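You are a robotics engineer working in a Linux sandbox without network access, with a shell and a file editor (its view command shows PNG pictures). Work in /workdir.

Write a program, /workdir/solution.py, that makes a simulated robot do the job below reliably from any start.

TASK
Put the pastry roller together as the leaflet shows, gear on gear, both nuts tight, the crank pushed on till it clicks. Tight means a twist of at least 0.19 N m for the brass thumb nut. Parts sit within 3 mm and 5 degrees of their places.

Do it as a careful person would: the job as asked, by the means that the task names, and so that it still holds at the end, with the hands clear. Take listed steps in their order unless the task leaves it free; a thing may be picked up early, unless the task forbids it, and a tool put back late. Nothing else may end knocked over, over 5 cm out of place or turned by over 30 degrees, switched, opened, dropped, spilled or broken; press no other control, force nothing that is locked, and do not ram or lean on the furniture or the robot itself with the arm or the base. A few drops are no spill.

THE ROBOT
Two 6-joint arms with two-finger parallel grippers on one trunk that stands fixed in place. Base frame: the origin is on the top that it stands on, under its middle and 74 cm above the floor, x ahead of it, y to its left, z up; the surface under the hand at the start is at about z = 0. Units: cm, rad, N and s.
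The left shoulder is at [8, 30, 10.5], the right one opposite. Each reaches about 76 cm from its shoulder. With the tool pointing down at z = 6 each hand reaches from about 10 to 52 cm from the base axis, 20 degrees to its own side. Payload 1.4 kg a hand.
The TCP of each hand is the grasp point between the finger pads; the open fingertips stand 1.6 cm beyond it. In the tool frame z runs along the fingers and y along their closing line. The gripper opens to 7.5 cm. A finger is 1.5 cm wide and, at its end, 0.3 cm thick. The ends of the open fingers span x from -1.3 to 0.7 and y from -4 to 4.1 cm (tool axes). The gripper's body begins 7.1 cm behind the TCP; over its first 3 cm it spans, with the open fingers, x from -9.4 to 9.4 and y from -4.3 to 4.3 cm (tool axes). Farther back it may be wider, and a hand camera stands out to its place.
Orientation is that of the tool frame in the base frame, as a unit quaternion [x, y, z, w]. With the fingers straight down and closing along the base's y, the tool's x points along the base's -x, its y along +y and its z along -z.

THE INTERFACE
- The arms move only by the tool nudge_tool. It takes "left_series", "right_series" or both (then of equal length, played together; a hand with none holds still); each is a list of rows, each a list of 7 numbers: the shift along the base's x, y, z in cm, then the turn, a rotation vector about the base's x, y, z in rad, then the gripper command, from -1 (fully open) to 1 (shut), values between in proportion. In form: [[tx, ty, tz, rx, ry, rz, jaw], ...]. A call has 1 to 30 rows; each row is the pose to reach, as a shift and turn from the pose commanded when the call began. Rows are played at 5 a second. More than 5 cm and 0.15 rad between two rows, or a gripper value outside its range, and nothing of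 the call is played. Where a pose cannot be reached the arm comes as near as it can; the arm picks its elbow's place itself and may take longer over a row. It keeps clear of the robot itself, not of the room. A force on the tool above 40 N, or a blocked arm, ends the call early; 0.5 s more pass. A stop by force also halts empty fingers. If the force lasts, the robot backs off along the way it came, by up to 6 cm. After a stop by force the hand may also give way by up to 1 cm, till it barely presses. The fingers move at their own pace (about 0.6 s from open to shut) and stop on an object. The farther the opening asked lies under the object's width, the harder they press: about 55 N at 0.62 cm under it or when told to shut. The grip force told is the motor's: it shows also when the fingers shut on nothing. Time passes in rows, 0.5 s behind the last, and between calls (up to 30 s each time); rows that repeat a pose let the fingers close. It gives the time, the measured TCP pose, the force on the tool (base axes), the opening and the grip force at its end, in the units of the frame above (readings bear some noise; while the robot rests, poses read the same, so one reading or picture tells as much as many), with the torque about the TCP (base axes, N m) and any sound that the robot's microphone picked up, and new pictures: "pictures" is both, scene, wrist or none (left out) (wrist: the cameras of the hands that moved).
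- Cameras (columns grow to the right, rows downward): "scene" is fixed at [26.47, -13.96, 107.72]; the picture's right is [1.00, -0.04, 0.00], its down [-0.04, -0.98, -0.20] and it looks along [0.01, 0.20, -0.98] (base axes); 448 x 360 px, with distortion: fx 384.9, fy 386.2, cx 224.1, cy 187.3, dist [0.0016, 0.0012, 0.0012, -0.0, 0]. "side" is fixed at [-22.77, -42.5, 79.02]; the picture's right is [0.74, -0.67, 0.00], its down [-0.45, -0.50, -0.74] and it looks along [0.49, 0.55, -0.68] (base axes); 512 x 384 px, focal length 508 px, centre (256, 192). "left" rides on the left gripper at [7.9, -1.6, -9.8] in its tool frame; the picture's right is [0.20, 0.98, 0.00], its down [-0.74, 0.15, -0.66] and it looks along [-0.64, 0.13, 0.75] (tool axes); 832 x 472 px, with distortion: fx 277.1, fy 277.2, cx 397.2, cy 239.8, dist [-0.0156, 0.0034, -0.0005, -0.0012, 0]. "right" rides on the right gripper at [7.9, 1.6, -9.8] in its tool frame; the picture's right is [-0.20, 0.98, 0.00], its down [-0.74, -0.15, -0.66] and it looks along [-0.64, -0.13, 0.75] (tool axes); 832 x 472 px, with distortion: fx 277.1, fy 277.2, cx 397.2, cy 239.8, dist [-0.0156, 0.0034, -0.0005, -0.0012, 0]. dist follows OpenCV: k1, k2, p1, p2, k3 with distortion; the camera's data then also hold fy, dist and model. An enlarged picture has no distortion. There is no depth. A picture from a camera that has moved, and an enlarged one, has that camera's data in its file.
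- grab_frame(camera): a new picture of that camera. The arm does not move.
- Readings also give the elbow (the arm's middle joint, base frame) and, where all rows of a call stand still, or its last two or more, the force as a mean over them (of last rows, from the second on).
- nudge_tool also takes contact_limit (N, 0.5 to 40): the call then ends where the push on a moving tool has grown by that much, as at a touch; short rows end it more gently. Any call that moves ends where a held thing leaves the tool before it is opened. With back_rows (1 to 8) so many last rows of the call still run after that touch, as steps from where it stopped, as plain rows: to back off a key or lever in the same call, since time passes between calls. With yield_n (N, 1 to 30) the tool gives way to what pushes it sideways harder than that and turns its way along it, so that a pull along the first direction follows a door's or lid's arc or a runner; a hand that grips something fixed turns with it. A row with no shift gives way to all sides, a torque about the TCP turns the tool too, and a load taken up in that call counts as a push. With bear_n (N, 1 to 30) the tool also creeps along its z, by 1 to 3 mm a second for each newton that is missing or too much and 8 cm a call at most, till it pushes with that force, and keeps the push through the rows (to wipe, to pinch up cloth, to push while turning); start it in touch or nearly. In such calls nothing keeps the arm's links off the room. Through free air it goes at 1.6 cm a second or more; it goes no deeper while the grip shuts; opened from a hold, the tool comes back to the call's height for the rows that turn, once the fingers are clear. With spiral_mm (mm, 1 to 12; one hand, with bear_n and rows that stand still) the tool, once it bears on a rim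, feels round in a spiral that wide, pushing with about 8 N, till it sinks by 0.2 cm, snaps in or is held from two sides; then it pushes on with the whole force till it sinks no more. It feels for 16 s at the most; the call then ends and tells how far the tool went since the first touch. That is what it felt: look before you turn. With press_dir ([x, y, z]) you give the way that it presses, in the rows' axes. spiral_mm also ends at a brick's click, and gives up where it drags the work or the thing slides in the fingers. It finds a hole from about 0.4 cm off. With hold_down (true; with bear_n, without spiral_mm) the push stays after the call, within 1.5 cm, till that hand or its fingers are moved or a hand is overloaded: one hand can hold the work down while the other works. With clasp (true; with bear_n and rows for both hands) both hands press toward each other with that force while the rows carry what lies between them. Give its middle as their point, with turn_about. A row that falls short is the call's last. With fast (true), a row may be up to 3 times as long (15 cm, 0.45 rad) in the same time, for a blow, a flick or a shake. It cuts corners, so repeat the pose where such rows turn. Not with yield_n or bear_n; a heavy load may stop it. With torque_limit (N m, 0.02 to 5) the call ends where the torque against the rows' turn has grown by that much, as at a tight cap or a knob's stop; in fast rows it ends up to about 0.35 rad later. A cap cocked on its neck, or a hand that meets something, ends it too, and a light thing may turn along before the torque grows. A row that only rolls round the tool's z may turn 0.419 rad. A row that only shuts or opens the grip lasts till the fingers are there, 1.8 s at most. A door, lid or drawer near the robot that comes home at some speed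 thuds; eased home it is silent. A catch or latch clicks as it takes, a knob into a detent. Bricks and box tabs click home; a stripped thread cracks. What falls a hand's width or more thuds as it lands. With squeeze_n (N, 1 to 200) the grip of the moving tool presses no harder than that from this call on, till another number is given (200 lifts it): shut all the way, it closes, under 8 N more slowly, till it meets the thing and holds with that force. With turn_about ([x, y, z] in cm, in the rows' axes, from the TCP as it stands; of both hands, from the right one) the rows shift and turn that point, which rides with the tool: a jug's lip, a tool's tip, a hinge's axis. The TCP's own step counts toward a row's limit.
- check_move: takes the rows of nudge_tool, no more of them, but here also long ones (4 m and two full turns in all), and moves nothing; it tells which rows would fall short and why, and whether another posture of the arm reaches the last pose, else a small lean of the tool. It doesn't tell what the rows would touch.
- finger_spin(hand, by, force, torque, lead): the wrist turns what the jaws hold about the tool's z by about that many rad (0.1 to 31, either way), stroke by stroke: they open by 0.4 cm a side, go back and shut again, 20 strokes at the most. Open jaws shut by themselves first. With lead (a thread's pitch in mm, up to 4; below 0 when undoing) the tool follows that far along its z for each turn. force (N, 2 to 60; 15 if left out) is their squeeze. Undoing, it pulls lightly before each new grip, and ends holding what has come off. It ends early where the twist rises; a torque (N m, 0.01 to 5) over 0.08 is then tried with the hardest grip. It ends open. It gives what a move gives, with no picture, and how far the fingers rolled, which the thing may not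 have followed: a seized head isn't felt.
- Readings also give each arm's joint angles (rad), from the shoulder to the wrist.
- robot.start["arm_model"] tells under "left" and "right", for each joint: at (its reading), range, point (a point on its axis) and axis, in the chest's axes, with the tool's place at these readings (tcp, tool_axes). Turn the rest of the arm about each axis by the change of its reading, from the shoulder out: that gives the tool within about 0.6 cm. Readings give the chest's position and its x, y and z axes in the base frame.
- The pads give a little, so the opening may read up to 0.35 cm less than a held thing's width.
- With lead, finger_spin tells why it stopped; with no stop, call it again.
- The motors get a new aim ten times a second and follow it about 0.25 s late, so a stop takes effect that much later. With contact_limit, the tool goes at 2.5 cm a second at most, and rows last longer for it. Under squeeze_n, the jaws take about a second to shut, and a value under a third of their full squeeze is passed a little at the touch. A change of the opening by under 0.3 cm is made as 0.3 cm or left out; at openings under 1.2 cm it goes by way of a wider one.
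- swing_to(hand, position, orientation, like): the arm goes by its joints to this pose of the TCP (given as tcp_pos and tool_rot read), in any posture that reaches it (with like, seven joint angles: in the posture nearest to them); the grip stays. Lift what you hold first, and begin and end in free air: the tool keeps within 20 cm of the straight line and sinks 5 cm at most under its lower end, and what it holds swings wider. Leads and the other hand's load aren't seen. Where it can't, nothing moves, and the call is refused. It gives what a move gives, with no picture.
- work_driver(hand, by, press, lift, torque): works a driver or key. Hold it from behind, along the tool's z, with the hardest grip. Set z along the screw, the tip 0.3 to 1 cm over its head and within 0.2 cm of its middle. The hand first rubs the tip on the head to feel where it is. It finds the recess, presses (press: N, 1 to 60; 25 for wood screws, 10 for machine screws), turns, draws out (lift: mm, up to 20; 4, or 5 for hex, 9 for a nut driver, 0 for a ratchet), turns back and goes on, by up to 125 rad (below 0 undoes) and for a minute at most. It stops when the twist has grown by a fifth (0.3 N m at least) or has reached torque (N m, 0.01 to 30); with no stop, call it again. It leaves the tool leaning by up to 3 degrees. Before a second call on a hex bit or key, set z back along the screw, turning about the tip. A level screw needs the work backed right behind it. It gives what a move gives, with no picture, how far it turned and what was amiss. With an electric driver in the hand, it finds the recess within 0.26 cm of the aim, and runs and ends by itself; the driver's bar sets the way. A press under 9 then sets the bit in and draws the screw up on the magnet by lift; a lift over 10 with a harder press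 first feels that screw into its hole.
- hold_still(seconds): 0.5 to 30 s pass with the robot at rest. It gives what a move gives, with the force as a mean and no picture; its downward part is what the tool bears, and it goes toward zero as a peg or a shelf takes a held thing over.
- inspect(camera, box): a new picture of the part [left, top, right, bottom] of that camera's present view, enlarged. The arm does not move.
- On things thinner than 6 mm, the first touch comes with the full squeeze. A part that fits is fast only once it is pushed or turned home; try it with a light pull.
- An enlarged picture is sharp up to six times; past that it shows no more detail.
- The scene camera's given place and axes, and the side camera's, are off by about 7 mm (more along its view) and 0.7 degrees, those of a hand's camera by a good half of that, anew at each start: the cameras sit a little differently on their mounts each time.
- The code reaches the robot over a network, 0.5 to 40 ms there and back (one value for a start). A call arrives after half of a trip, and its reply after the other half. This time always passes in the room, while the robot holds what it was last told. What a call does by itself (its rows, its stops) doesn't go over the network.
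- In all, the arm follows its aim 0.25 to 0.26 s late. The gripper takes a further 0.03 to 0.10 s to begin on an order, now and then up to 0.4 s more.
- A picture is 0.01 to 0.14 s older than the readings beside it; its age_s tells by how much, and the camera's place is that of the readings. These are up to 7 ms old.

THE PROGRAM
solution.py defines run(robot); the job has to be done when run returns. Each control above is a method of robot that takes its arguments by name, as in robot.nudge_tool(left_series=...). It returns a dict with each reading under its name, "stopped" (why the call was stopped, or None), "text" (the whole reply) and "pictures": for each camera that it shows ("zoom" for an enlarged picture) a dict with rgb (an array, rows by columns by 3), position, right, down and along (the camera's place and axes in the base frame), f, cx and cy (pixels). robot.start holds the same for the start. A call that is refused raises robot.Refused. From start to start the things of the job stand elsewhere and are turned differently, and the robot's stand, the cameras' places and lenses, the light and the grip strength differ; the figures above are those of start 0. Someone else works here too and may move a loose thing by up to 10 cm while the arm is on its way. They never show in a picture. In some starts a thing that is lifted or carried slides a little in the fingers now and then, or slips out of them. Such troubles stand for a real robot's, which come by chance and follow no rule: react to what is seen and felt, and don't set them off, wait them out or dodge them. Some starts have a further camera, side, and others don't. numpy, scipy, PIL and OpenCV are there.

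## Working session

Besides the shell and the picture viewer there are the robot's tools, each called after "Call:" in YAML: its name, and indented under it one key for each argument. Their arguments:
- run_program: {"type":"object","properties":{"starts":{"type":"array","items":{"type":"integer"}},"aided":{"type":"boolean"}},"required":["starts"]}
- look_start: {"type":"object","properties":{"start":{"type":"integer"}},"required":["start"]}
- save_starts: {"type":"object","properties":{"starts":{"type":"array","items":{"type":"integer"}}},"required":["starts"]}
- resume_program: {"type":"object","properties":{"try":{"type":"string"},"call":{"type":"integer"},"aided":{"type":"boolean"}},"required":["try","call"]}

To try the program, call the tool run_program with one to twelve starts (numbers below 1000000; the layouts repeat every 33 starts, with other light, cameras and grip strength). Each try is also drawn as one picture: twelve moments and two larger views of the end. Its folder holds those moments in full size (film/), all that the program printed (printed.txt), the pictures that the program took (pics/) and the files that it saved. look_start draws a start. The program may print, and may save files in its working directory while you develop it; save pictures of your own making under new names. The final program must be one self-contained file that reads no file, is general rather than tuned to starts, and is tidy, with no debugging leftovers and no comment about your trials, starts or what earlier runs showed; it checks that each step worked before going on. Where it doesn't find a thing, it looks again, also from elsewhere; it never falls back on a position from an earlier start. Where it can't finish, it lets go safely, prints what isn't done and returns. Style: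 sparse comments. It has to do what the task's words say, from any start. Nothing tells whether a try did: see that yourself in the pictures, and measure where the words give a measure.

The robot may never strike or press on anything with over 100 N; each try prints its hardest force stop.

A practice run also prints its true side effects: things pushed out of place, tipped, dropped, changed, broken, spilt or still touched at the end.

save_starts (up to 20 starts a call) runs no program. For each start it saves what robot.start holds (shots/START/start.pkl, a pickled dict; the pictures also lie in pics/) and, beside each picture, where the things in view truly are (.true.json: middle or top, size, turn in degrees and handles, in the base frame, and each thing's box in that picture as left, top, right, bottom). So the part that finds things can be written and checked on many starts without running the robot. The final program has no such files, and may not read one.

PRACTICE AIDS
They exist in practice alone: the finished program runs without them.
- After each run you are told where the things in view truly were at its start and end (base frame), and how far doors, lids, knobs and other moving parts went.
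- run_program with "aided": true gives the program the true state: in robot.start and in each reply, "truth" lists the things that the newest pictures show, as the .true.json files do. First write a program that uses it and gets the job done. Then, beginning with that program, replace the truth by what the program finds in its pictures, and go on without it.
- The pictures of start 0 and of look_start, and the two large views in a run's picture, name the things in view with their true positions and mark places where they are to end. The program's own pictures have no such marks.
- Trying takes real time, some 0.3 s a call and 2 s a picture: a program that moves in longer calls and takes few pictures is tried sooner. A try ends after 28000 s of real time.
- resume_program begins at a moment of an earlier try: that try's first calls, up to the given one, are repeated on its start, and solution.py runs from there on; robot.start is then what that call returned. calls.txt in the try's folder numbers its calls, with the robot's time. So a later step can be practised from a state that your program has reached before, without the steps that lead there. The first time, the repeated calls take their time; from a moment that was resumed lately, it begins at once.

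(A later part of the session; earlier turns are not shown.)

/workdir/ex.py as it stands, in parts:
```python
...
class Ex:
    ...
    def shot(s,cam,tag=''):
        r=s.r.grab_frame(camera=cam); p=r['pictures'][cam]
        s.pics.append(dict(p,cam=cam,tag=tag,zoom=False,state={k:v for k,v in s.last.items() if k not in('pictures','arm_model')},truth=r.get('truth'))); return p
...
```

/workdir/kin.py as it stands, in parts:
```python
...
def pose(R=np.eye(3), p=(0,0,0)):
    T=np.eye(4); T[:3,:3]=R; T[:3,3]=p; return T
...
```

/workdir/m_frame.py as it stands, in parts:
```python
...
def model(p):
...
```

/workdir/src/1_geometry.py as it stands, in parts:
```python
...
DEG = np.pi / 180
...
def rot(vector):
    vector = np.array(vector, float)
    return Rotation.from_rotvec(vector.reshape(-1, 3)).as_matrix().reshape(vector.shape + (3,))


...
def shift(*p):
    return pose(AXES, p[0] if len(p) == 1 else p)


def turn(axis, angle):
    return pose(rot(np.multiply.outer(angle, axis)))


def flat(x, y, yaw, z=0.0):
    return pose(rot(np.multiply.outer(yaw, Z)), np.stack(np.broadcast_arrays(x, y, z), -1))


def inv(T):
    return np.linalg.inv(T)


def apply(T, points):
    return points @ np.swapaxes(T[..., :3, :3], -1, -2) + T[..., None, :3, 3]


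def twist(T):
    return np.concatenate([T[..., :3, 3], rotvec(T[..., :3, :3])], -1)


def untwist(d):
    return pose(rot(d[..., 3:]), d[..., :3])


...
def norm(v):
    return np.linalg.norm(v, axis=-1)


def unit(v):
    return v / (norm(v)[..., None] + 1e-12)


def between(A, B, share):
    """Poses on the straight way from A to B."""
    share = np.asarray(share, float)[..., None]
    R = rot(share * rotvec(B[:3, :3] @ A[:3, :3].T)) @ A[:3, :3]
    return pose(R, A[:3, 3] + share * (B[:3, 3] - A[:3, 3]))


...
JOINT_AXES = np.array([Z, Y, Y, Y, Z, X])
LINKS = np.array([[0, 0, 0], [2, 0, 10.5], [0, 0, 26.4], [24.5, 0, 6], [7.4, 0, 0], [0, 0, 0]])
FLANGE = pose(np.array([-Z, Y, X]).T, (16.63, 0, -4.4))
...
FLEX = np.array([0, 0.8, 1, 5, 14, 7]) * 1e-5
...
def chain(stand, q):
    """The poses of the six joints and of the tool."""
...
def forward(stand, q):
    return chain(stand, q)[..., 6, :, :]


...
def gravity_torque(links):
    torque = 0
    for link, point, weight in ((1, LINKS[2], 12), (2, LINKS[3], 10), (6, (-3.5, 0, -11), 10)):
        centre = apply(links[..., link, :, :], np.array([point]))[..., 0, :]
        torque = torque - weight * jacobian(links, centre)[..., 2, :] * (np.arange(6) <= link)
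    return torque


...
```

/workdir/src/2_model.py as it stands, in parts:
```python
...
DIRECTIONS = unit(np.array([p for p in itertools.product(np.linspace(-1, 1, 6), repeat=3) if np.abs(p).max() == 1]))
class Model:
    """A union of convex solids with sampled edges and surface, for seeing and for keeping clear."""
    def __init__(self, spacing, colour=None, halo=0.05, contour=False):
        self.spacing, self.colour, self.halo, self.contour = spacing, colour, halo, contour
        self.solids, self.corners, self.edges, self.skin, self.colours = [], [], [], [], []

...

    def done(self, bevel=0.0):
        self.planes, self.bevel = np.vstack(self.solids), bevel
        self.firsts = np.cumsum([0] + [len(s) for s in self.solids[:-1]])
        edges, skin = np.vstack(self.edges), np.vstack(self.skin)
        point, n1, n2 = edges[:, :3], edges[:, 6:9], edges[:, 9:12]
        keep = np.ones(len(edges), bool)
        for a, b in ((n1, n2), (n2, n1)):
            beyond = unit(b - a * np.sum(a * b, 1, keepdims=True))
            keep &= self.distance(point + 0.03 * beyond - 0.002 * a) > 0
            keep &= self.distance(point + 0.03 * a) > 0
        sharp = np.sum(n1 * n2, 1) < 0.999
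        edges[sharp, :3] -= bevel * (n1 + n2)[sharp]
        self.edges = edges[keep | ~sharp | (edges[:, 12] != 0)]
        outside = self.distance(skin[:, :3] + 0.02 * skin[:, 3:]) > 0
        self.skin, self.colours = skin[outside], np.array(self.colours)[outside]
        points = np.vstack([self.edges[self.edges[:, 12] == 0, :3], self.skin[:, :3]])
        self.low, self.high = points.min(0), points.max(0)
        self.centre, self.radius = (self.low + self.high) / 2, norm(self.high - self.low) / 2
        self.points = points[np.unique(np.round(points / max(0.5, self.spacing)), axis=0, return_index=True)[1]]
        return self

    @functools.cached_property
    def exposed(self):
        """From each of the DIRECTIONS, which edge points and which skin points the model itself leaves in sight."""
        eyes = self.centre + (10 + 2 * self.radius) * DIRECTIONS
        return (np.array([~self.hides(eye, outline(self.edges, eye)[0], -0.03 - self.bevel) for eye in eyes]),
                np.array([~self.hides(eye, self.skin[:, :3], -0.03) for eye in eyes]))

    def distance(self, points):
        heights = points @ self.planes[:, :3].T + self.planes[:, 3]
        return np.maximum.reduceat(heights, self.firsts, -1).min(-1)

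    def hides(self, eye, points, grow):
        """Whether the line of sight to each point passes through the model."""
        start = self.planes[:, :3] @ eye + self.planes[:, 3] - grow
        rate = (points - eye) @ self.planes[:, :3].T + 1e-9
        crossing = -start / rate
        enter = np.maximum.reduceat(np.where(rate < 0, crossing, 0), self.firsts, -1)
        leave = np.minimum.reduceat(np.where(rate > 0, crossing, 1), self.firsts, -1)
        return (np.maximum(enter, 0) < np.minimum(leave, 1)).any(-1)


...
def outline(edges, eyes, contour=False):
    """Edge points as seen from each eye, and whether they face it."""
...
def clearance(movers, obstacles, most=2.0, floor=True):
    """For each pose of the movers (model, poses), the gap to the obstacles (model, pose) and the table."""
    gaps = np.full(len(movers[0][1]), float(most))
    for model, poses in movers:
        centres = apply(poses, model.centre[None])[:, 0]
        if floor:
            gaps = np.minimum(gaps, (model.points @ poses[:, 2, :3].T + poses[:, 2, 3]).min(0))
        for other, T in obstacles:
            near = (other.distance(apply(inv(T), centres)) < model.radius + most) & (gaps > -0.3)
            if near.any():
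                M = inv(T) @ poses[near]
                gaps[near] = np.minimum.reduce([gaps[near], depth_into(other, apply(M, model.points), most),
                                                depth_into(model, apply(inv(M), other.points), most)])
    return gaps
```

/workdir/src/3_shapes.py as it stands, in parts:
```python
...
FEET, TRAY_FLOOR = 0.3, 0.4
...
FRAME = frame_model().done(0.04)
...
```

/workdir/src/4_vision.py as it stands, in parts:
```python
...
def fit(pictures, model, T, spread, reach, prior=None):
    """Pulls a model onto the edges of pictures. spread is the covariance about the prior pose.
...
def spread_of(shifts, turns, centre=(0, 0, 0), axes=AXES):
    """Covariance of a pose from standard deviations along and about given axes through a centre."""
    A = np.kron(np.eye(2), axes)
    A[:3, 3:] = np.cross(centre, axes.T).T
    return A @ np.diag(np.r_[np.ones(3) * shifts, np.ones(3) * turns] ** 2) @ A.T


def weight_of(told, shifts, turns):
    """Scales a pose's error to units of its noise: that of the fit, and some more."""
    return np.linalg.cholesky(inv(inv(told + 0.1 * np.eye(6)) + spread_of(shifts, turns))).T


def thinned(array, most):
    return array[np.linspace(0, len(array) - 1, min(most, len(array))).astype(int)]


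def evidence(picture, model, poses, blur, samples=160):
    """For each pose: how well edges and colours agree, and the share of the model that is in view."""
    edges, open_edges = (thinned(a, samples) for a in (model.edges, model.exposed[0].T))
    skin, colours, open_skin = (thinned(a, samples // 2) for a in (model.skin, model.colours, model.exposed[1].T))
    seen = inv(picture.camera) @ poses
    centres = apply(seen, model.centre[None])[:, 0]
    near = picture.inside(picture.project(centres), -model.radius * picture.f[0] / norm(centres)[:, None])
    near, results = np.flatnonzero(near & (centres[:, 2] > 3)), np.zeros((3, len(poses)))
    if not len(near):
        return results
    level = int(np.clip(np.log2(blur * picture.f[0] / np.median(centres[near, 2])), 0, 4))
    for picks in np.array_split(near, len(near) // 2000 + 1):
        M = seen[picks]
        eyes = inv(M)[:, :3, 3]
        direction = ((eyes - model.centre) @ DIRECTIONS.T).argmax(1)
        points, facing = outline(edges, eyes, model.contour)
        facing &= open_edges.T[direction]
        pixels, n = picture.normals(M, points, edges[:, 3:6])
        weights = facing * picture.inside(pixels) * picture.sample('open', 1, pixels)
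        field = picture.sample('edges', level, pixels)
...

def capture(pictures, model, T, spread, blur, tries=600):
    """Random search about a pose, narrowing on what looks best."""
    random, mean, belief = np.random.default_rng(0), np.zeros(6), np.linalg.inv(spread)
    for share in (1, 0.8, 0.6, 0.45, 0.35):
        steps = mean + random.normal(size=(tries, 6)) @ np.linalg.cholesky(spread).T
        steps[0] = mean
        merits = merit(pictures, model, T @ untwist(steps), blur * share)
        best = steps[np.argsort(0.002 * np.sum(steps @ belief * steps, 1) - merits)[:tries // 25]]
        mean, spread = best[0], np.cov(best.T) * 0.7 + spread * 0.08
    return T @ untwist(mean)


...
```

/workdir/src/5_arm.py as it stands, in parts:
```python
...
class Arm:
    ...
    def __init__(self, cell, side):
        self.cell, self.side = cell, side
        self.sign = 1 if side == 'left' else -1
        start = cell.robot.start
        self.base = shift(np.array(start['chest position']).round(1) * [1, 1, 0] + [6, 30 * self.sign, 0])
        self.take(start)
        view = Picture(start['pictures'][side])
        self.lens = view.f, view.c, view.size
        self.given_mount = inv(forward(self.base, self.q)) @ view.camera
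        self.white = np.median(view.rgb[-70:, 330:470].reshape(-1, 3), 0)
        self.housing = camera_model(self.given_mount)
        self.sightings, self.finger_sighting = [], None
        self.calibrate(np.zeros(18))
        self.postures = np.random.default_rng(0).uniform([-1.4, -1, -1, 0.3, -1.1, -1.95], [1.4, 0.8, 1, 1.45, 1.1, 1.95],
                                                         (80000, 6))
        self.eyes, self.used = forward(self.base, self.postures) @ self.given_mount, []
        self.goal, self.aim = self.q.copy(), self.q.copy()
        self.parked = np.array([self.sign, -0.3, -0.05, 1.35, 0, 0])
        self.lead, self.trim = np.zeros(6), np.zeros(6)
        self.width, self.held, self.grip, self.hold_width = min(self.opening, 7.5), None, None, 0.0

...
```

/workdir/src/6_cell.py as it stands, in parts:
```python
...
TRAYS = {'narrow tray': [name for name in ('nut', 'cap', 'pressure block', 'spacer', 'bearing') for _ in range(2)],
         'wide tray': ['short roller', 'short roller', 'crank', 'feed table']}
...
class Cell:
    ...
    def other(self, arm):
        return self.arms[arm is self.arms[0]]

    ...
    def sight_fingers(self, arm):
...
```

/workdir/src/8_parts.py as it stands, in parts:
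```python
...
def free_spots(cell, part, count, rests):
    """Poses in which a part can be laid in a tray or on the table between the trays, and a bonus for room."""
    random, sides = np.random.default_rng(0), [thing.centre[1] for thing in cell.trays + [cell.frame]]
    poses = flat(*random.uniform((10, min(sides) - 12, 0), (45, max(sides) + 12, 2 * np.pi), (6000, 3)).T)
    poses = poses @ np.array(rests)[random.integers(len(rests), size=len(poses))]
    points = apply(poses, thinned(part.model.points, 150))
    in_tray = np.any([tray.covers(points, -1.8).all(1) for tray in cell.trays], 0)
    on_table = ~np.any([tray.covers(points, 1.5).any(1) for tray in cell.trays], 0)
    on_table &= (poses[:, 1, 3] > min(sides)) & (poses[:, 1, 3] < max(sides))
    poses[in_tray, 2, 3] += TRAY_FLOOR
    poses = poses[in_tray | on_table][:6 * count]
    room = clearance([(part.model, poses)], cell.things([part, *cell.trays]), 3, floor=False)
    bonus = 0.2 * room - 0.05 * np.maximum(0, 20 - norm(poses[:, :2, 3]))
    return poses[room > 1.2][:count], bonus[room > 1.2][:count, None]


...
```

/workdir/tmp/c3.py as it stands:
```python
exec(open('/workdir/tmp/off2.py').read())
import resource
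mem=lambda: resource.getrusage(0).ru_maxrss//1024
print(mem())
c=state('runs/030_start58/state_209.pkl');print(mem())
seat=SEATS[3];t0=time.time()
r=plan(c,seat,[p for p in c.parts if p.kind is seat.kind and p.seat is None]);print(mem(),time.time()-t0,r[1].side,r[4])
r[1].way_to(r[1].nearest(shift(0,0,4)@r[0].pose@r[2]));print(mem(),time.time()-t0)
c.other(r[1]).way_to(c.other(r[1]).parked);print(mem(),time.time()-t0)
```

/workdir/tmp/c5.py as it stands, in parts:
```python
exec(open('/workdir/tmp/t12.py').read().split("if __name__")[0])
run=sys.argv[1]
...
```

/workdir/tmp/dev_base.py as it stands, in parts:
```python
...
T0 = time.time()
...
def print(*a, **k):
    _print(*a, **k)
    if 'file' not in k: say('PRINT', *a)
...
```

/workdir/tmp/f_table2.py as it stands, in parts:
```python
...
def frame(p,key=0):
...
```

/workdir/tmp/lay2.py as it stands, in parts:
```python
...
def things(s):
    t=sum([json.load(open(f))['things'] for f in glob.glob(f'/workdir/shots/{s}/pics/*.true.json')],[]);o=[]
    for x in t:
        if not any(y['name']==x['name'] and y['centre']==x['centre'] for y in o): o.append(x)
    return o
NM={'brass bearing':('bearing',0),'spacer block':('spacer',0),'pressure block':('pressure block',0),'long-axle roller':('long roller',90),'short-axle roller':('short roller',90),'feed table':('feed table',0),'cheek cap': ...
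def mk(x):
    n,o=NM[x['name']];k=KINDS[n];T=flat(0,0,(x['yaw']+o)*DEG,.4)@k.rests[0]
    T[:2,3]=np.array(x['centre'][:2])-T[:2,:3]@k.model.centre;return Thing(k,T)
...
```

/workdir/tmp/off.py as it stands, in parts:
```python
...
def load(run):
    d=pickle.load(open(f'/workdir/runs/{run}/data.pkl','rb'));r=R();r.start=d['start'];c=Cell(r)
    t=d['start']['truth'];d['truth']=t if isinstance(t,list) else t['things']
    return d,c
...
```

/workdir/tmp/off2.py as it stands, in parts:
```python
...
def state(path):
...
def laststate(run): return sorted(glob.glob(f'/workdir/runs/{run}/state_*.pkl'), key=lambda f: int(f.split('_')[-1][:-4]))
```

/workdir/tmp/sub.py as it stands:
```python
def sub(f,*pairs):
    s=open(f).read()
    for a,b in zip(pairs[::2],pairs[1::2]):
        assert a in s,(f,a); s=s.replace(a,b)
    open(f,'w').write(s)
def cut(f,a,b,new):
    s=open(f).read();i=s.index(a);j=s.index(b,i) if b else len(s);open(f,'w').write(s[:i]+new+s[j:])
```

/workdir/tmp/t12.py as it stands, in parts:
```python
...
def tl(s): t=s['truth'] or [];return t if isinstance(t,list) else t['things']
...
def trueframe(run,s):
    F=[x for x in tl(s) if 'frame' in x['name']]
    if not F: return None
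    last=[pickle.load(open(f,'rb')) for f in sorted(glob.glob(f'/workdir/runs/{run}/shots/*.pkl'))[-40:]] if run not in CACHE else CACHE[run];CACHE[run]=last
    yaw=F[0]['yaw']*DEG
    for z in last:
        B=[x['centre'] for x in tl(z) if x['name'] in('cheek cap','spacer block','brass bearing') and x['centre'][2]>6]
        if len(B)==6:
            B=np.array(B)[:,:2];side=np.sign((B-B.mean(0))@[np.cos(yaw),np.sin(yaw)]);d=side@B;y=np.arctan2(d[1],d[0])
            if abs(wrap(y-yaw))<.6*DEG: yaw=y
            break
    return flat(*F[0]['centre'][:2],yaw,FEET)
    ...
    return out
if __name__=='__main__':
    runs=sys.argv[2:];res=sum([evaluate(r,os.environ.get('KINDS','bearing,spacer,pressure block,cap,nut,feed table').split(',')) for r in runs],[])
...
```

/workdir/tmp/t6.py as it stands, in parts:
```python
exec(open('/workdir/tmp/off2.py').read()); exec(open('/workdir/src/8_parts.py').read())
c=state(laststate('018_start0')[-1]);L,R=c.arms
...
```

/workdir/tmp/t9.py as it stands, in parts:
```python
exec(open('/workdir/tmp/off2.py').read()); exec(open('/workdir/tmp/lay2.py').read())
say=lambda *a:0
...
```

View /workdir/tmp/a.png

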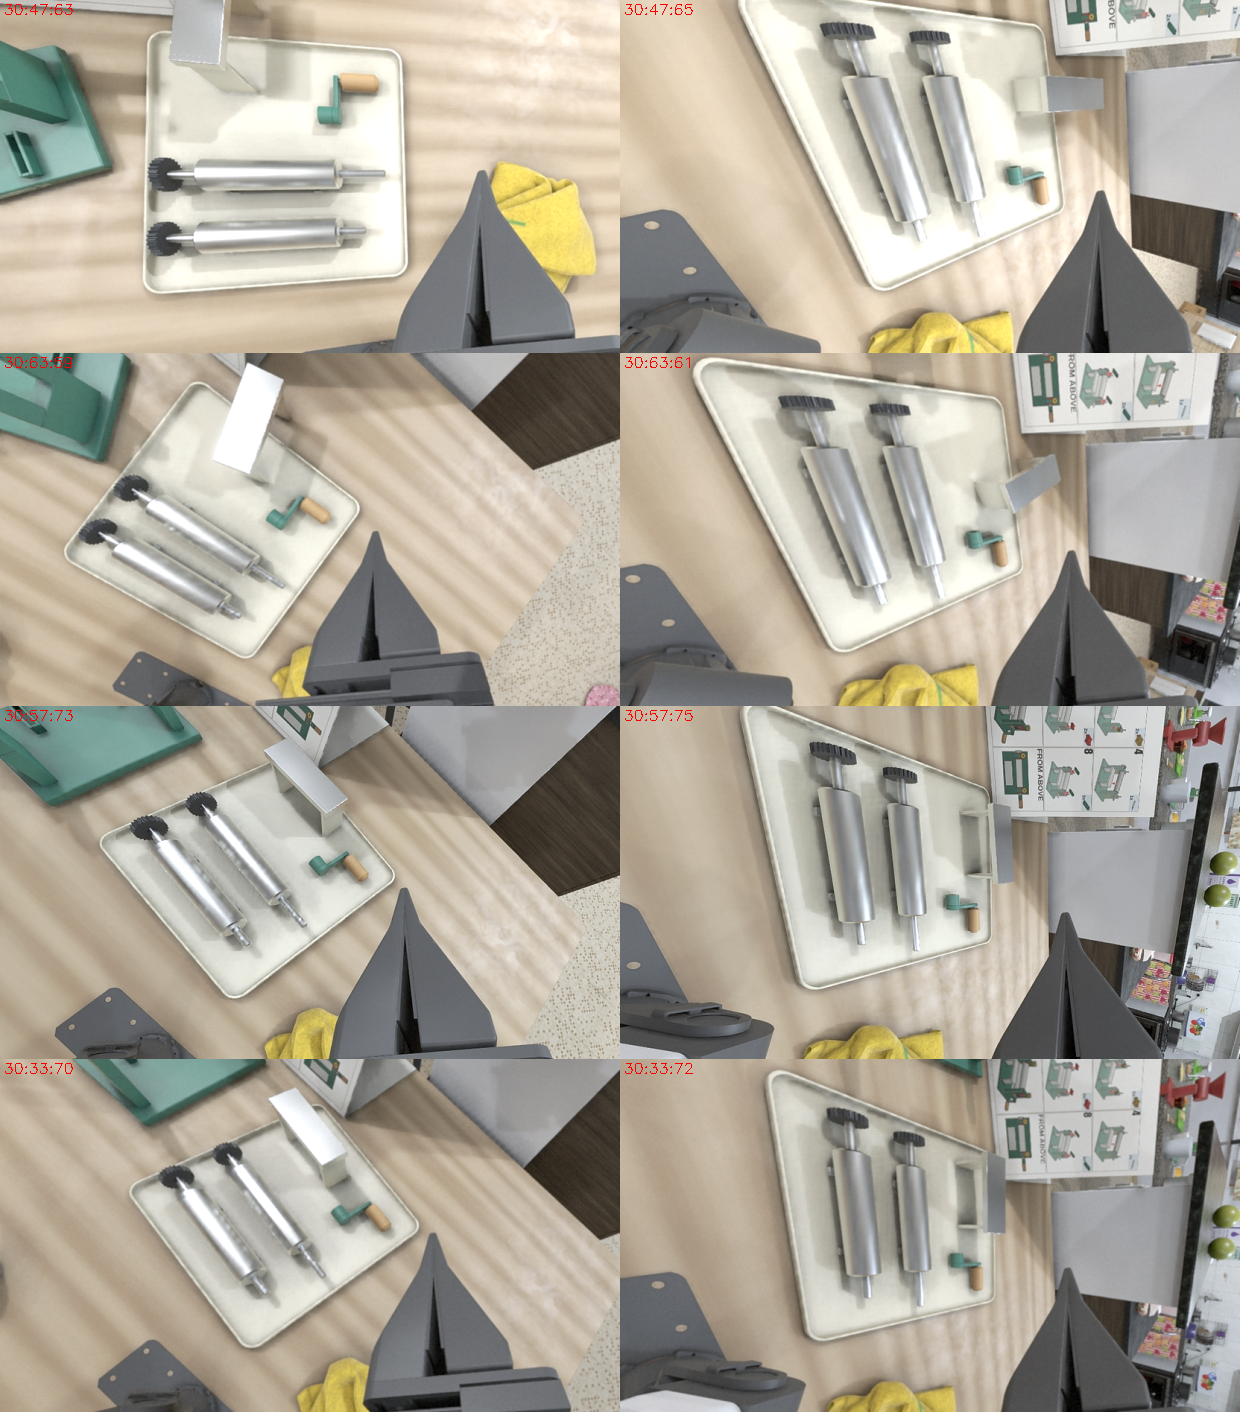

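```bash
cd /workdir && cat > tmp/ed.py <<'EOF'
exec(open('tmp/sub.py').read())
sub('src/2_model.py',
'''    @functools.cached_property
    def exposed(self):
        """From each of the DIRECTIONS, which edge points and which skin points the model itself leaves in sight."""
        eyes = self.centre + (10 + 2 * self.radius) * DIRECTIONS
        return (np.array([~self.hides(eye, outline(self.edges, eye)[0], -0.03 - self.bevel) for eye in eyes]),
                np.array([~self.hides(eye, self.skin[:, :3], -0.03) for eye in eyes]))

    def distance(self, points):
        heights = points @ self.planes[:, :3].T + self.planes[:, 3]
        return np.maximum.reduceat(heights, self.firsts, -1).min(-1)
''','''    @functools.cached_property
    def probes(self):
        """Some edge points and some skin points, each with the DIRECTIONS from which it is in sight."""
        eyes = self.centre + (10 + 2 * self.radius) * DIRECTIONS
        edges, skin = thinned(self.edges, 600), thinned(self.skin, 300)
        open_edges = [~self.hides(eye, outline(edges, eye)[0], -0.03 - self.bevel) for eye in eyes]
        open_skin = [~self.hides(eye, skin[:, :3], -0.03) for eye in eyes]
        return (edges, np.transpose(open_edges)), (skin, thinned(self.colours, 300), np.transpose(open_skin))

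    def distance(self, points):
        heights = (some @ self.planes[:, :3].T + self.planes[:, 3] for some in batches(points, 4000))
        return np.concatenate([np.maximum.reduceat(h, self.firsts, -1).min(-1) for h in heights])
''',
'''    def done(self, bevel=0.0):
        self.planes, self.bevel = np.vstack(self.solids), bevel
''','''    def add(self, other, T):
        R = T[:3, :3].T
        self.solids += [planes @ inv(T) for planes in other.solids]
        self.corners += [apply(T, corners) for corners in other.corners]
        edges = thinned(other.edges, int(len(other.edges) * other.spacing / self.spacing))
        self.edges.append(np.c_[apply(T, edges[:, :3]), edges[:, 3:12] @ np.kron(AXES, R), edges[:, 12]])
        self.skin.append(np.c_[apply(T, other.skin[:, :3]), other.skin[:, 3:] @ R])
        self.colours, self.bevel = [*self.colours, *other.colours], max(self.bevel, other.bevel)
        return self

    def done(self, bevel=0.0):
        self.planes, self.bevel = np.vstack(self.solids), self.bevel + bevel
''',
'''        self.spacing, self.colour, self.halo, self.contour = spacing, colour, halo, contour
''','''        self.spacing, self.colour, self.halo, self.contour, self.bevel = spacing, colour, halo, contour, 0.0
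''',
'''            near = (other.distance(apply(inv(T), centres)) < model.radius + most) & (gaps > -0.3)
            if near.any():
                M''','''            close = (other.distance(apply(inv(T), centres)) < model.radius + most) & (gaps > -0.3)
            for near in batches(np.flatnonzero(close), 100):
                M''')
sub('src/1_geometry.py','''def between(A, B, share):''','''def thinned(array, most):
    return array[np.linspace(0, len(array) - 1, min(most, len(array))).astype(int)]


def batches(array, size):
    return [array[first:first + size] for first in range(0, len(array), size)]


def between(A, B, share):''')
sub('src/4_vision.py','''def thinned(array, most):
    return array[np.linspace(0, len(array) - 1, min(most, len(array))).astype(int)]


''','',
'''    edges, open_edges = (thinned(a, samples) for a in (model.edges, model.exposed[0].T))
    skin, colours, open_skin = (thinned(a, samples // 2) for a in (model.skin, model.colours, model.exposed[1].T))
''','''    edges, open_edges = (thinned(a, samples) for a in model.probes[0])
    skin, colours, open_skin = (thinned(a, samples // 2) for a in model.probes[1])
''','np.array_split(near, len(near) // 2000 + 1)','batches(near, 50000 // samples)',
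'def capture(pictures, model, T, spread, blur, tries=600):','def capture(pictures, model, T, spread, blur, tries=600, samples=160):',
'blur * share)','blur * share, samples)')
sub('src/5_arm.py','''        self.eyes, self.used = forward(self.base, self.postures) @ self.given_mount, []
''','''        self.eyes = np.vstack([forward(self.base, q) @ self.given_mount for q in batches(self.postures, 5000)])
        self.used = []
''')
EOF
python tmp/ed.py; export OMP_NUM_THREADS=1; python tmp/c3.py; cat tmp/lay2.py; sed -n 1,200p tmp/f_cal2.py | cut -c1-220 | head -60
```

```text
101
153
362 1.757516860961914 right [[  0.066   0.998   0.     14.514]
 [ -0.998   0.066   0.    -12.482]
 [  0.      0.      1.      1.85 ]
 [  0.      0.      0.      1.   ]]
362 1.7943918704986572
362 1.8751509189605713
exec(open('/workdir/tmp/lay.py').read())
def things(s):
    t=sum([json.load(open(f))['things'] for f in glob.glob(f'/workdir/shots/{s}/pics/*.true.json')],[]);o=[]
    for x in t:
        if not any(y['name']==x['name'] and y['centre']==x['centre'] for y in o): o.append(x)
    return o
NM={'brass bearing':('bearing',0),'spacer block':('spacer',0),'pressure block':('pressure block',0),'long-axle roller':('long roller',90),'short-axle roller':('short roller',90),'feed table':('feed table',0),'cheek cap':('cap',0),'crank':('crank',-90),'brass thumb nut':('nut',0)}
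def mk(x):
    n,o=NM[x['name']];k=KINDS[n];T=flat(0,0,(x['yaw']+o)*DEG,.4)@k.rests[0]
    T[:2,3]=np.array(x['centre'][:2])-T[:2,:3]@k.model.centre;return Thing(k,T)
def fill(c,s):
    d,dy=layout(c,s);c.parts=[mk(x) for x in things(s) if x['name'] in NM];miss=[]
    for x in things(0):
        if x['name'] in NM:
            p=mk(x);two=p.kind.name in TRAYS['narrow tray']
            if two: p.pose=c.trays[1].pose@inv(flat(34.5,37,0))@p.pose if abs(wrap(heading(c.trays[1].pose)))<1 else c.trays[1].pose@inv(flat(34.5,37,np.pi))@p.pose
            else: p.pose=shift(0,dy,0)@p.pose
            same=[q for q in c.parts if q.kind is p.kind]
            if len(same)<1+two and not any(norm(q.centre-p.centre)<2.5 for q in same): c.parts.append(p);miss.append(p.kind.name[:4])
    return miss
exec(open('/workdir/tmp/f_cal.py').read().split("for (run,h),(B,W,fin,obs) in res.items():")[0])
def fk2(B,q,E):
    T=shift(B)
    for i in range(6): T=T@untwist(E[i])@pose(rot(q[...,i,None]*JOINT_AXES[i]),LINKS[i])
    return T@FLANGE
for (run,h),(B,W,fin,obs) in res.items():
    Q,Ts,I=map(np.array,zip(*obs));tau=grav(B,Q)
    Wt=np.array([np.linalg.cholesky(np.linalg.inv(np.linalg.inv(i)+spread_of(.02,.08*DEG))).T for i in I])
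    for mode in('none','base','gain','len','axes','base+gain','all'):
        sd=np.zeros((6,6));g=0
        if 'base' in mode or mode=='all': sd[0]=[0,0,.3,.015,.015,0]
        if mode in('len','all'): sd[:,:3]=.2;sd[0,:2]=0
        if mode in('axes','all'): sd[1:,3:]=.01
        if 'gain' in mode or mode=='all': g=.02
        def err(x):
            M=MOUNT[h]@untwist(x[6:12])
            return twist(inv(fk2(B,Q+x[:6]+FLEX*tau+g*x[15:21]*(Q-Q.mean(0)),x[21:].reshape(6,6)*sd)@M@Ts)@W@flat(*x[12:15])),M
        def f(x):
            e,M=err(x);ef=twist(inv(M@fin[0]))
            return np.r_[np.einsum('nij,nj->ni',Wt,e).ravel(),np.linalg.cholesky(fin[1]+1e-6*np.eye(6)).T@ef*.3,x[:6]/.05,x[6:9]/.4,x[9:12]/.008,x[12:14]/2,x[14]/.05,x[15:]]
        s=least_squares(f,np.zeros(57),loss='soft_l1',x_scale='jac');x=s.x;e=err(x)[0];E=x[21:].reshape(6,6)*sd
        print(run[-1],h[0],mode,'cost %.0f'%s.cost,'off',(x[:6]/DEG).round(1),'base',(E[0,2:5]*[1,57,57]).round(2),'gain%',(g*100*x[15:21]).round(1) if g else '','res',(np.median(np.abs(e),0)*1.48*[10,10,10,57,57,57]).ro
```

```bash
cd /workdir && cat > tmp/ed.py <<'EOF'
exec(open('tmp/sub.py').read())
cut('src/2_model.py','    def add(self, other, T):','    @functools.cached_property\n    def probes','''    def add(self, other, T):
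        R = T[:3, :3].T
        self.solids += [planes @ inv(T) for planes in other.solids]
        self.corners += [apply(T, corners) for corners in other.corners]
        edges = thinned(other.edges, int(len(other.edges) * other.spacing / self.spacing))
        self.edges.append(np.c_[apply(T, edges[:, :3]), edges[:, 3:12] @ np.kron(AXES, R), edges[:, 12]])
        self.skin.append(np.c_[apply(T, other.skin[:, :3]), other.skin[:, 3:] @ R])
        self.colours, self.bevel = [*self.colours, *other.colours], max(self.bevel, other.bevel)
        return self

    def gathered(self):
        self.planes, self.edges, self.skin = map(np.vstack, (self.solids, self.edges, self.skin))
        self.firsts, self.colours = np.cumsum([0] + [len(s) for s in self.solids[:-1]]), np.array(self.colours)
        points = np.vstack([self.edges[self.edges[:, 12] == 0, :3], self.skin[:, :3]])
        self.low, self.high = points.min(0), points.max(0)
        self.centre, self.radius = (self.low + self.high) / 2, norm(self.high - self.low) / 2
        self.points = points[np.unique(np.round(points / max(0.5, self.spacing)), axis=0, return_index=True)[1]]
        return self

    def done(self, bevel=0.0):
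        """Drops the samples that lie within the union and draws sharp edges in by the bevel."""
        edges, self.bevel = self.gathered().edges, bevel
        point, n1, n2 = edges[:, :3], edges[:, 6:9], edges[:, 9:12]
        keep = np.ones(len(edges), bool)
        for a, b in ((n1, n2), (n2, n1)):
            beyond = unit(b - a * np.sum(a * b, 1, keepdims=True))
            keep &= self.distance(point + 0.03 * beyond - 0.002 * a) > 0
            keep &= self.distance(point + 0.03 * a) > 0
        sharp = np.sum(n1 * n2, 1) < 0.999
        edges[sharp, :3] -= bevel * (n1 + n2)[sharp]
        outside = self.distance(self.skin[:, :3] + 0.02 * self.skin[:, 3:]) > 0
        self.edges, self.skin, self.colours = edges[keep | ~sharp | (edges[:, 12] != 0)], self.skin[outside], self.colours[outside]
        return self.gathered()

''')
sub('src/8_parts.py','thinned(part.model.points, 150)','thinned(part.model.points, 50)')
EOF
python tmp/ed.py; export OMP_NUM_THREADS=1; python tmp/c3.py | tail -1; cat tmp/lay.py; cat > tmp/k1.py <<'EOF'
exec(open('/workdir/tmp/t12.py').read().split("if __name__")[0]);exec(open('/workdir/tmp/lay2.py').read())
runs=[r.split('/')[-1] for r in sorted(glob.glob('runs/02[789]_*')+glob.glob('runs/030_*'))][int(sys.argv[1])::2]
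out={}
for run in runs:
    st=laststate(run)
    if not st: continue
    c=state(st[0]);n=int(st[0].split('_')[-1][:-4]);s=int(run.split('start')[1])
    files=[f for f in sorted(glob.glob(f'runs/{run}/shots/*.pkl')) if int(f[-8:-4])<=n]
    P=[shot(f,c) for f in files]
    T={}
    for x in things(s%33)+sum([tl(p.s) for p in P],[]):
        if not any(y['name']==x['name'] and norm(np.subtract(y['centre'],x['centre']))<1 for y in T.values()): T[len(T)]=x
    F=[x for x in T.values() if 'frame' in x['name']]
    if not F: continue
    F=flat(*F[0]['centre'][:2],F[0]['yaw']*DEG,FEET)
    small=[mk(x) for x in T.values() if x['name'] in NM and NM[x['name']][0] in TRAYS['narrow tray']]
    if len(small)<5: continue
    G=shift(np.mean([t.centre for t in small],0)*[1,1,0]);M=Model(.25)
    for t in small: M.add(t.model,inv(G)@t.pose)
    M.gathered()
    d=np.median([min((q.centre-t.centre for q in c.parts if q.kind is t.kind),key=norm) for t in small],0)
    obs=[];fing={}
    for p in P:
        a=p.arm
        if a.side not in fing:
            a.opening=p.s['opening'];a.q=p.q;a.look=lambda *x:p;m=a.mount;a.mount=a.given_mount;c.sight_fingers(a);fing[a.side]=a.finger_sighting;a.mount=m;continue
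        for name,model,T0,W,oth in(('frame',FRAME,c.frame.pose,F,[]),('parts',M,shift(d)@G,G,[(FRAME,c.frame.pose)])):
            p.blockers=oth
            if evidence(p,model,T0[None],.3)[2,0]<.5: continue
            sp=spread_of(.4,1.2*DEG,(inv(T0)@p.camera)[:3,3])+spread_of(.3,1*DEG)
            T1=capture([p],model,T0,sp,.5,300)
            for r in(.5,.25): T1,told,found=fit([p],model,T1,16*sp,r)
            if found>.45: obs.append((a.side,name,p.q,inv(p.camera)@T1,told,found,W))
    out[run]=dict(obs=obs,fing=fing,base={a.side:a.base for a in c.arms},mount={a.side:a.given_mount for a in c.arms})
    print(run,len(small),len(obs),sum(o[1]=='parts' for o in obs),flush=True)
pickle.dump(out,open(f'tmp/k{sys.argv[1]}.pkl','wb'))
EOF
python tmp/k1.py 0 > tmp/o0.txt & python tmp/k1.py 1 > tmp/o1.txt; wait; cat tmp/o0.txt tmp/o1.txt | tr '\n' ';'
```

```text
213 1.5129587650299072
import json
def layout(c,s):
    t=sum([json.load(open(f))['things'] for f in glob.glob(f'/workdir/shots/{s}/pics/*.true.json')],[])
    d={x['name']:x for x in t};P=lambda n,o=0:flat(*d[n]['centre'][:2],(d[n]['yaw']+o)*DEG)
    c.frame.pose=P('dough roller frame');dy=-30 if c.frame.pose[1,3]<-10 else 10 if s==6 else 0
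    wide=P('cream tray',90) if 'cream tray' in d else P('long-axle roller')@shift(-1.3,.7,0) if 'long-axle roller' in d else flat(32,-19+dy,0)
    c.trays=[Thing(KINDS['wide tray'],wide),Thing(KINDS['narrow tray'],P('grey tray',90) if 'grey tray' in d else flat(34,37+dy,0))]
    return d,dy
027_start1 10 24 10;027_start5 10 21 7;028_start11 10 23 8;028_start13 10 23 8;028_start15 10 23 9;028_start29 10 24 9;028_start4 10 26 12;028_start8 10 24 9;029_start12 10 22 7;029_start3 10 23 9;029_start6 10 26 10;030_start12 10 23 7;030_start37 10 25 10;030_start47 10 23 8;030_start54 10 24 9;030_start58 10 24 9;030_start63 10 22 8;027_start22 10 23 9;028_start10 10 23 9;028_start12 10 22 7;028_start14 9 25 9;028_start2 10 24 10;028_start3 10 23 9;028_start7 10 24 7;029_start1 10 23 9;029_start22 10 22 8;029_start5 10 21 7;030_start1 10 23 9;030_start33 10 26 10;030_start42 10 21 7;030_start57 10 27 11;030_start6 10 26 9;
```

```bash
cd /workdir && export OMP_NUM_THREADS=1; cat > tmp/k2.py <<'EOF'
exec(open('/workdir/tmp/lib.py').read())
D={**pickle.load(open('tmp/k0.pkl','rb')),**pickle.load(open('tmp/k1.pkl','rb'))}
seen=set();A=[]
for run,d in sorted(D.items())[::-1]:
    s=run.split('start')[1]
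    if s in seen: continue
    seen.add(s)
    for side in('left','right'):
        o=[x for x in d['obs'] if x[0]==side]
        if d['fing'][side] is None: continue
        _,names,Q,S,I,F,W=map(np.array,zip(*o))
        A.append(dict(run=run,side=side,names=names,Q=Q,S=S,Wt=np.array([weight_of(i,.04,.12*DEG) for i in I]),W=W,B=d['base'][side],M=d['mount'][side],fin=d['fing'][side],tau=gravity_torque(chain(d['base'][side],Q))))
def fk2(B,q,E):
    T=B
    for i in range(6): T=T@untwist(E[...,i,:])@pose(rot(q[...,i,None]*JOINT_AXES[i]),LINKS[i])
    return T@FLANGE
# x: offsets 6, mount 6, yawfix 1, flex 6, gain 6, E 36
def err(a,x):
    M=a['M']@untwist(x[6:12]);Q=a['Q']
    W=a['W']@turn(Z,x[12]*(a['names']=='frame'))
    return twist(inv(fk2(a['B'],Q+x[:6]+(FLEX+x[13:19])*a['tau']+x[19:25]*(Q-[0,0,0,1,0,0]),x[25:].reshape(6,6))@M@a['S'])@W),M
def rows(a,x):
    e,M=err(a,x)
    return np.r_[np.einsum('nij,nj->ni',a['Wt'],e).ravel(),a['fin'][1]@twist(inv(M@a['fin'][0]))]
for a in A:
    sd=np.r_[[.05]*6,[.4]*3,[.008]*3,.005,np.zeros(12),.15,.15,.3,.015,.015,0,np.zeros(30)];k=sd>0
    def f(z):
        x=np.zeros(61);x[k]=z*sd[k];return np.r_[rows(a,x),z]
    s=least_squares(f,np.zeros(k.sum()),loss='soft_l1',f_scale=2,max_nfev=30);x=np.zeros(61);x[k]=s.x*sd[k];a['x']=x
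    r=rows(a,x);h=np.r_[[1e-5]*13,[1e-8]*6,[1e-5]*42];a['J']=np.array([(rows(a,x+h*e)-r)/(h@e) for e in np.eye(61)]).T;a['r']=r
    e=err(a,x)[0]
    print(a['run'][9:],a['side'][0],len(e),'off',(x[:6]/DEG).round(1),'stand',(x[25:30]*[1,1,1,57,57]).round(2),'res',(np.median(np.abs(e),0)*1.48*[10,10,10,57,57,57]).round(2),'max',np.abs(e[:,:3]).max().round(2))
pickle.dump(A,open('tmp/kA.pkl','wb'))
EOF
python tmp/k2.py | awk 'NR<=24'
```

```text
63 l 13 off [ 0.2  0.4 -0.5  0.9 -0.6  0.2] stand [ 0.4   0.07 -0.22  0.24 -1.08] res [0.46 0.87 0.52 0.19 0.19 0.09] max 0.21
63 r 9 off [-0.3  0.7  0.  -0.1  0.9  0.6] stand [ 0.34 -0.16 -0.11 -0.12 -1.65] res [0.38 0.93 0.36 0.12 0.06 0.18] max 0.34
6 l 11 off [ 0.2 -0.3 -0.3 -1.9 -0.5 -1.6] stand [-0.84  0.2   0.05  0.07 -0.44] res [0.5  0.72 0.67 0.2  0.17 0.07] max 0.25
6 r 15 off [ 0.3  0.1  0.4 -5.6 -0.8 -0.6] stand [-1.87  0.19  0.15  0.77 -0.93] res [0.5  0.86 0.49 0.15 0.12 0.12] max 0.16
58 l 11 off [-0.   0.4 -0.4  2.3 -0.2 -3. ] stand [ 1.02  0.27 -0.23  0.08 -0.92] res [0.31 0.48 0.66 0.22 0.09 0.08] max 0.17
58 r 13 off [-0.3  0.1 -0.  -2.1  2.3 -1.6] stand [-0.38 -0.37  0.08 -0.27 -1.05] res [0.74 0.44 0.66 0.1  0.2  0.17] max 0.25
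57 l 17 off [ 1.3  0.2 -0.  -3.9 -2.9 -4.2] stand [-1.36  0.51  0.28  0.33 -0.99] res [1.73 1.49 1.26 0.22 0.23 0.17] max 0.86
54 l 13 off [-0.3  0.7  0.8  2.3  1.1 -0.1] stand [ 1.56 -0.11 -0.04  0.03 -1.43] res [0.74 0.81 1.01 0.18 0.22 0.16] max 0.29
47 l 13 off [ 0.5  0.2 -0.4 -0.3 -1.5  3.6] stand [-0.03 -0.06 -0.16  0.27 -0.97] res [0.41 1.01 0.75 0.13 0.14 0.18] max 0.2
47 r 10 off [-0.5  0.5  0.1  2.7  1.3  4. ] stand [ 1.42 -0.52 -0.24 -0.22 -1.49] res [0.61 0.61 0.78 0.13 0.08 0.2 ] max 0.29
42 l 12 off [-0.3  0.3  0.1  1.6  1.1 -1.8] stand [ 0.9   0.08 -0.06  0.06 -1.15] res [0.39 0.71 0.44 0.14 0.2  0.25] max 0.24
42 r 9 off [ 0.6  0.2 -1.1  0.5 -2.3  1.2] stand [ 0.01  0.13 -0.23 -0.14 -0.58] res [0.55 0.3  0.66 0.13 0.13 0.19] max 0.15
37 l 13 off [-0.2  0.6 -0.6 -1.7  0.2  1.1] stand [-0.63  0.02 -0.05  0.04 -1.13] res [0.58 0.34 0.65 0.13 0.26 0.12] max 0.16
37 r 12 off [ 0.1 -0.2  0.4 -0.9 -0.1  0.6] stand [-0.06 -0.07  0.1  -0.11 -0.67] res [0.3  0.69 0.48 0.11 0.12 0.1 ] max 0.16
33 l 12 off [-0.9  0.4 -1.   0.1  2.4  1.2] stand [-0.08 -0.16 -0.27 -0.01 -0.83] res [0.28 0.5  0.73 0.2  0.13 0.12] max 0.17
33 r 14 off [-0.1  0.3 -0.6 -1.1  0.5  0.1] stand [-0.41 -0.25 -0.12 -0.28 -0.96] res [0.93 0.56 0.4  0.17 0.1  0.14] max 0.34
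12 l 13 off [ 0.  -0.2 -0.2  2.   0.3 -1.2] stand [ 0.9   0.12 -0.29  0.01 -0.72] res [0.4  0.71 0.67 0.19 0.08 0.12] max 0.16
12 r 10 off [ 0.6  0.2  0.2 -0.7 -0.9  1.6] stand [ 0.1  -0.15  0.04 -0.02 -1.08] res [0.43 0.49 0.67 0.18 0.27 0.12] max 0.17
1 l 13 off [-0.3  0.2 -0.2  0.9  1.1 -0.1] stand [ 0.51 -0.11 -0.13  0.06 -0.92] res [0.36 0.45 0.35 0.11 0.13 0.1 ] max 0.22
1 r 10 off [ 0.4  1.2 -0.8  0.2 -0.8  0.6] stand [ 0.16 -0.32 -0.01 -0.12 -1.2 ] res [0.51 0.4  0.69 0.14 0.07 0.23] max 0.36
5 l 11 off [-0.4 -0.2 -0.2 -2.7  1.9  2.1] stand [-1.1  -0.38  0.19 -0.1  -0.32] res [0.39 0.6  0.36 0.13 0.11 0.09] max 0.17
5 r 10 off [ 0.7  0.1 -0.3 -2.8 -0.8  3.5] stand [-1.02 -0.38  0.13  0.32 -0.73] res [0.81 0.75 0.54 0.14 0.27 0.15] max 0.17
3 l 13 off [ 0.2  0.3 -0.5  6.2 -0.6  1.5] stand [ 2.32  0.01 -0.53 -0.16 -0.48] res [0.95 1.1  0.99 0.27 0.14 0.27] max 0.75
3 r 10 off [-0.3  0.8 -0.2  3.1  0.4 -0.1] stand [ 0.98 -0.02 -0.3   0.04 -0.94] res [0.44 0.67 0.36 0.09 0.1  0.15] max 0.13
```

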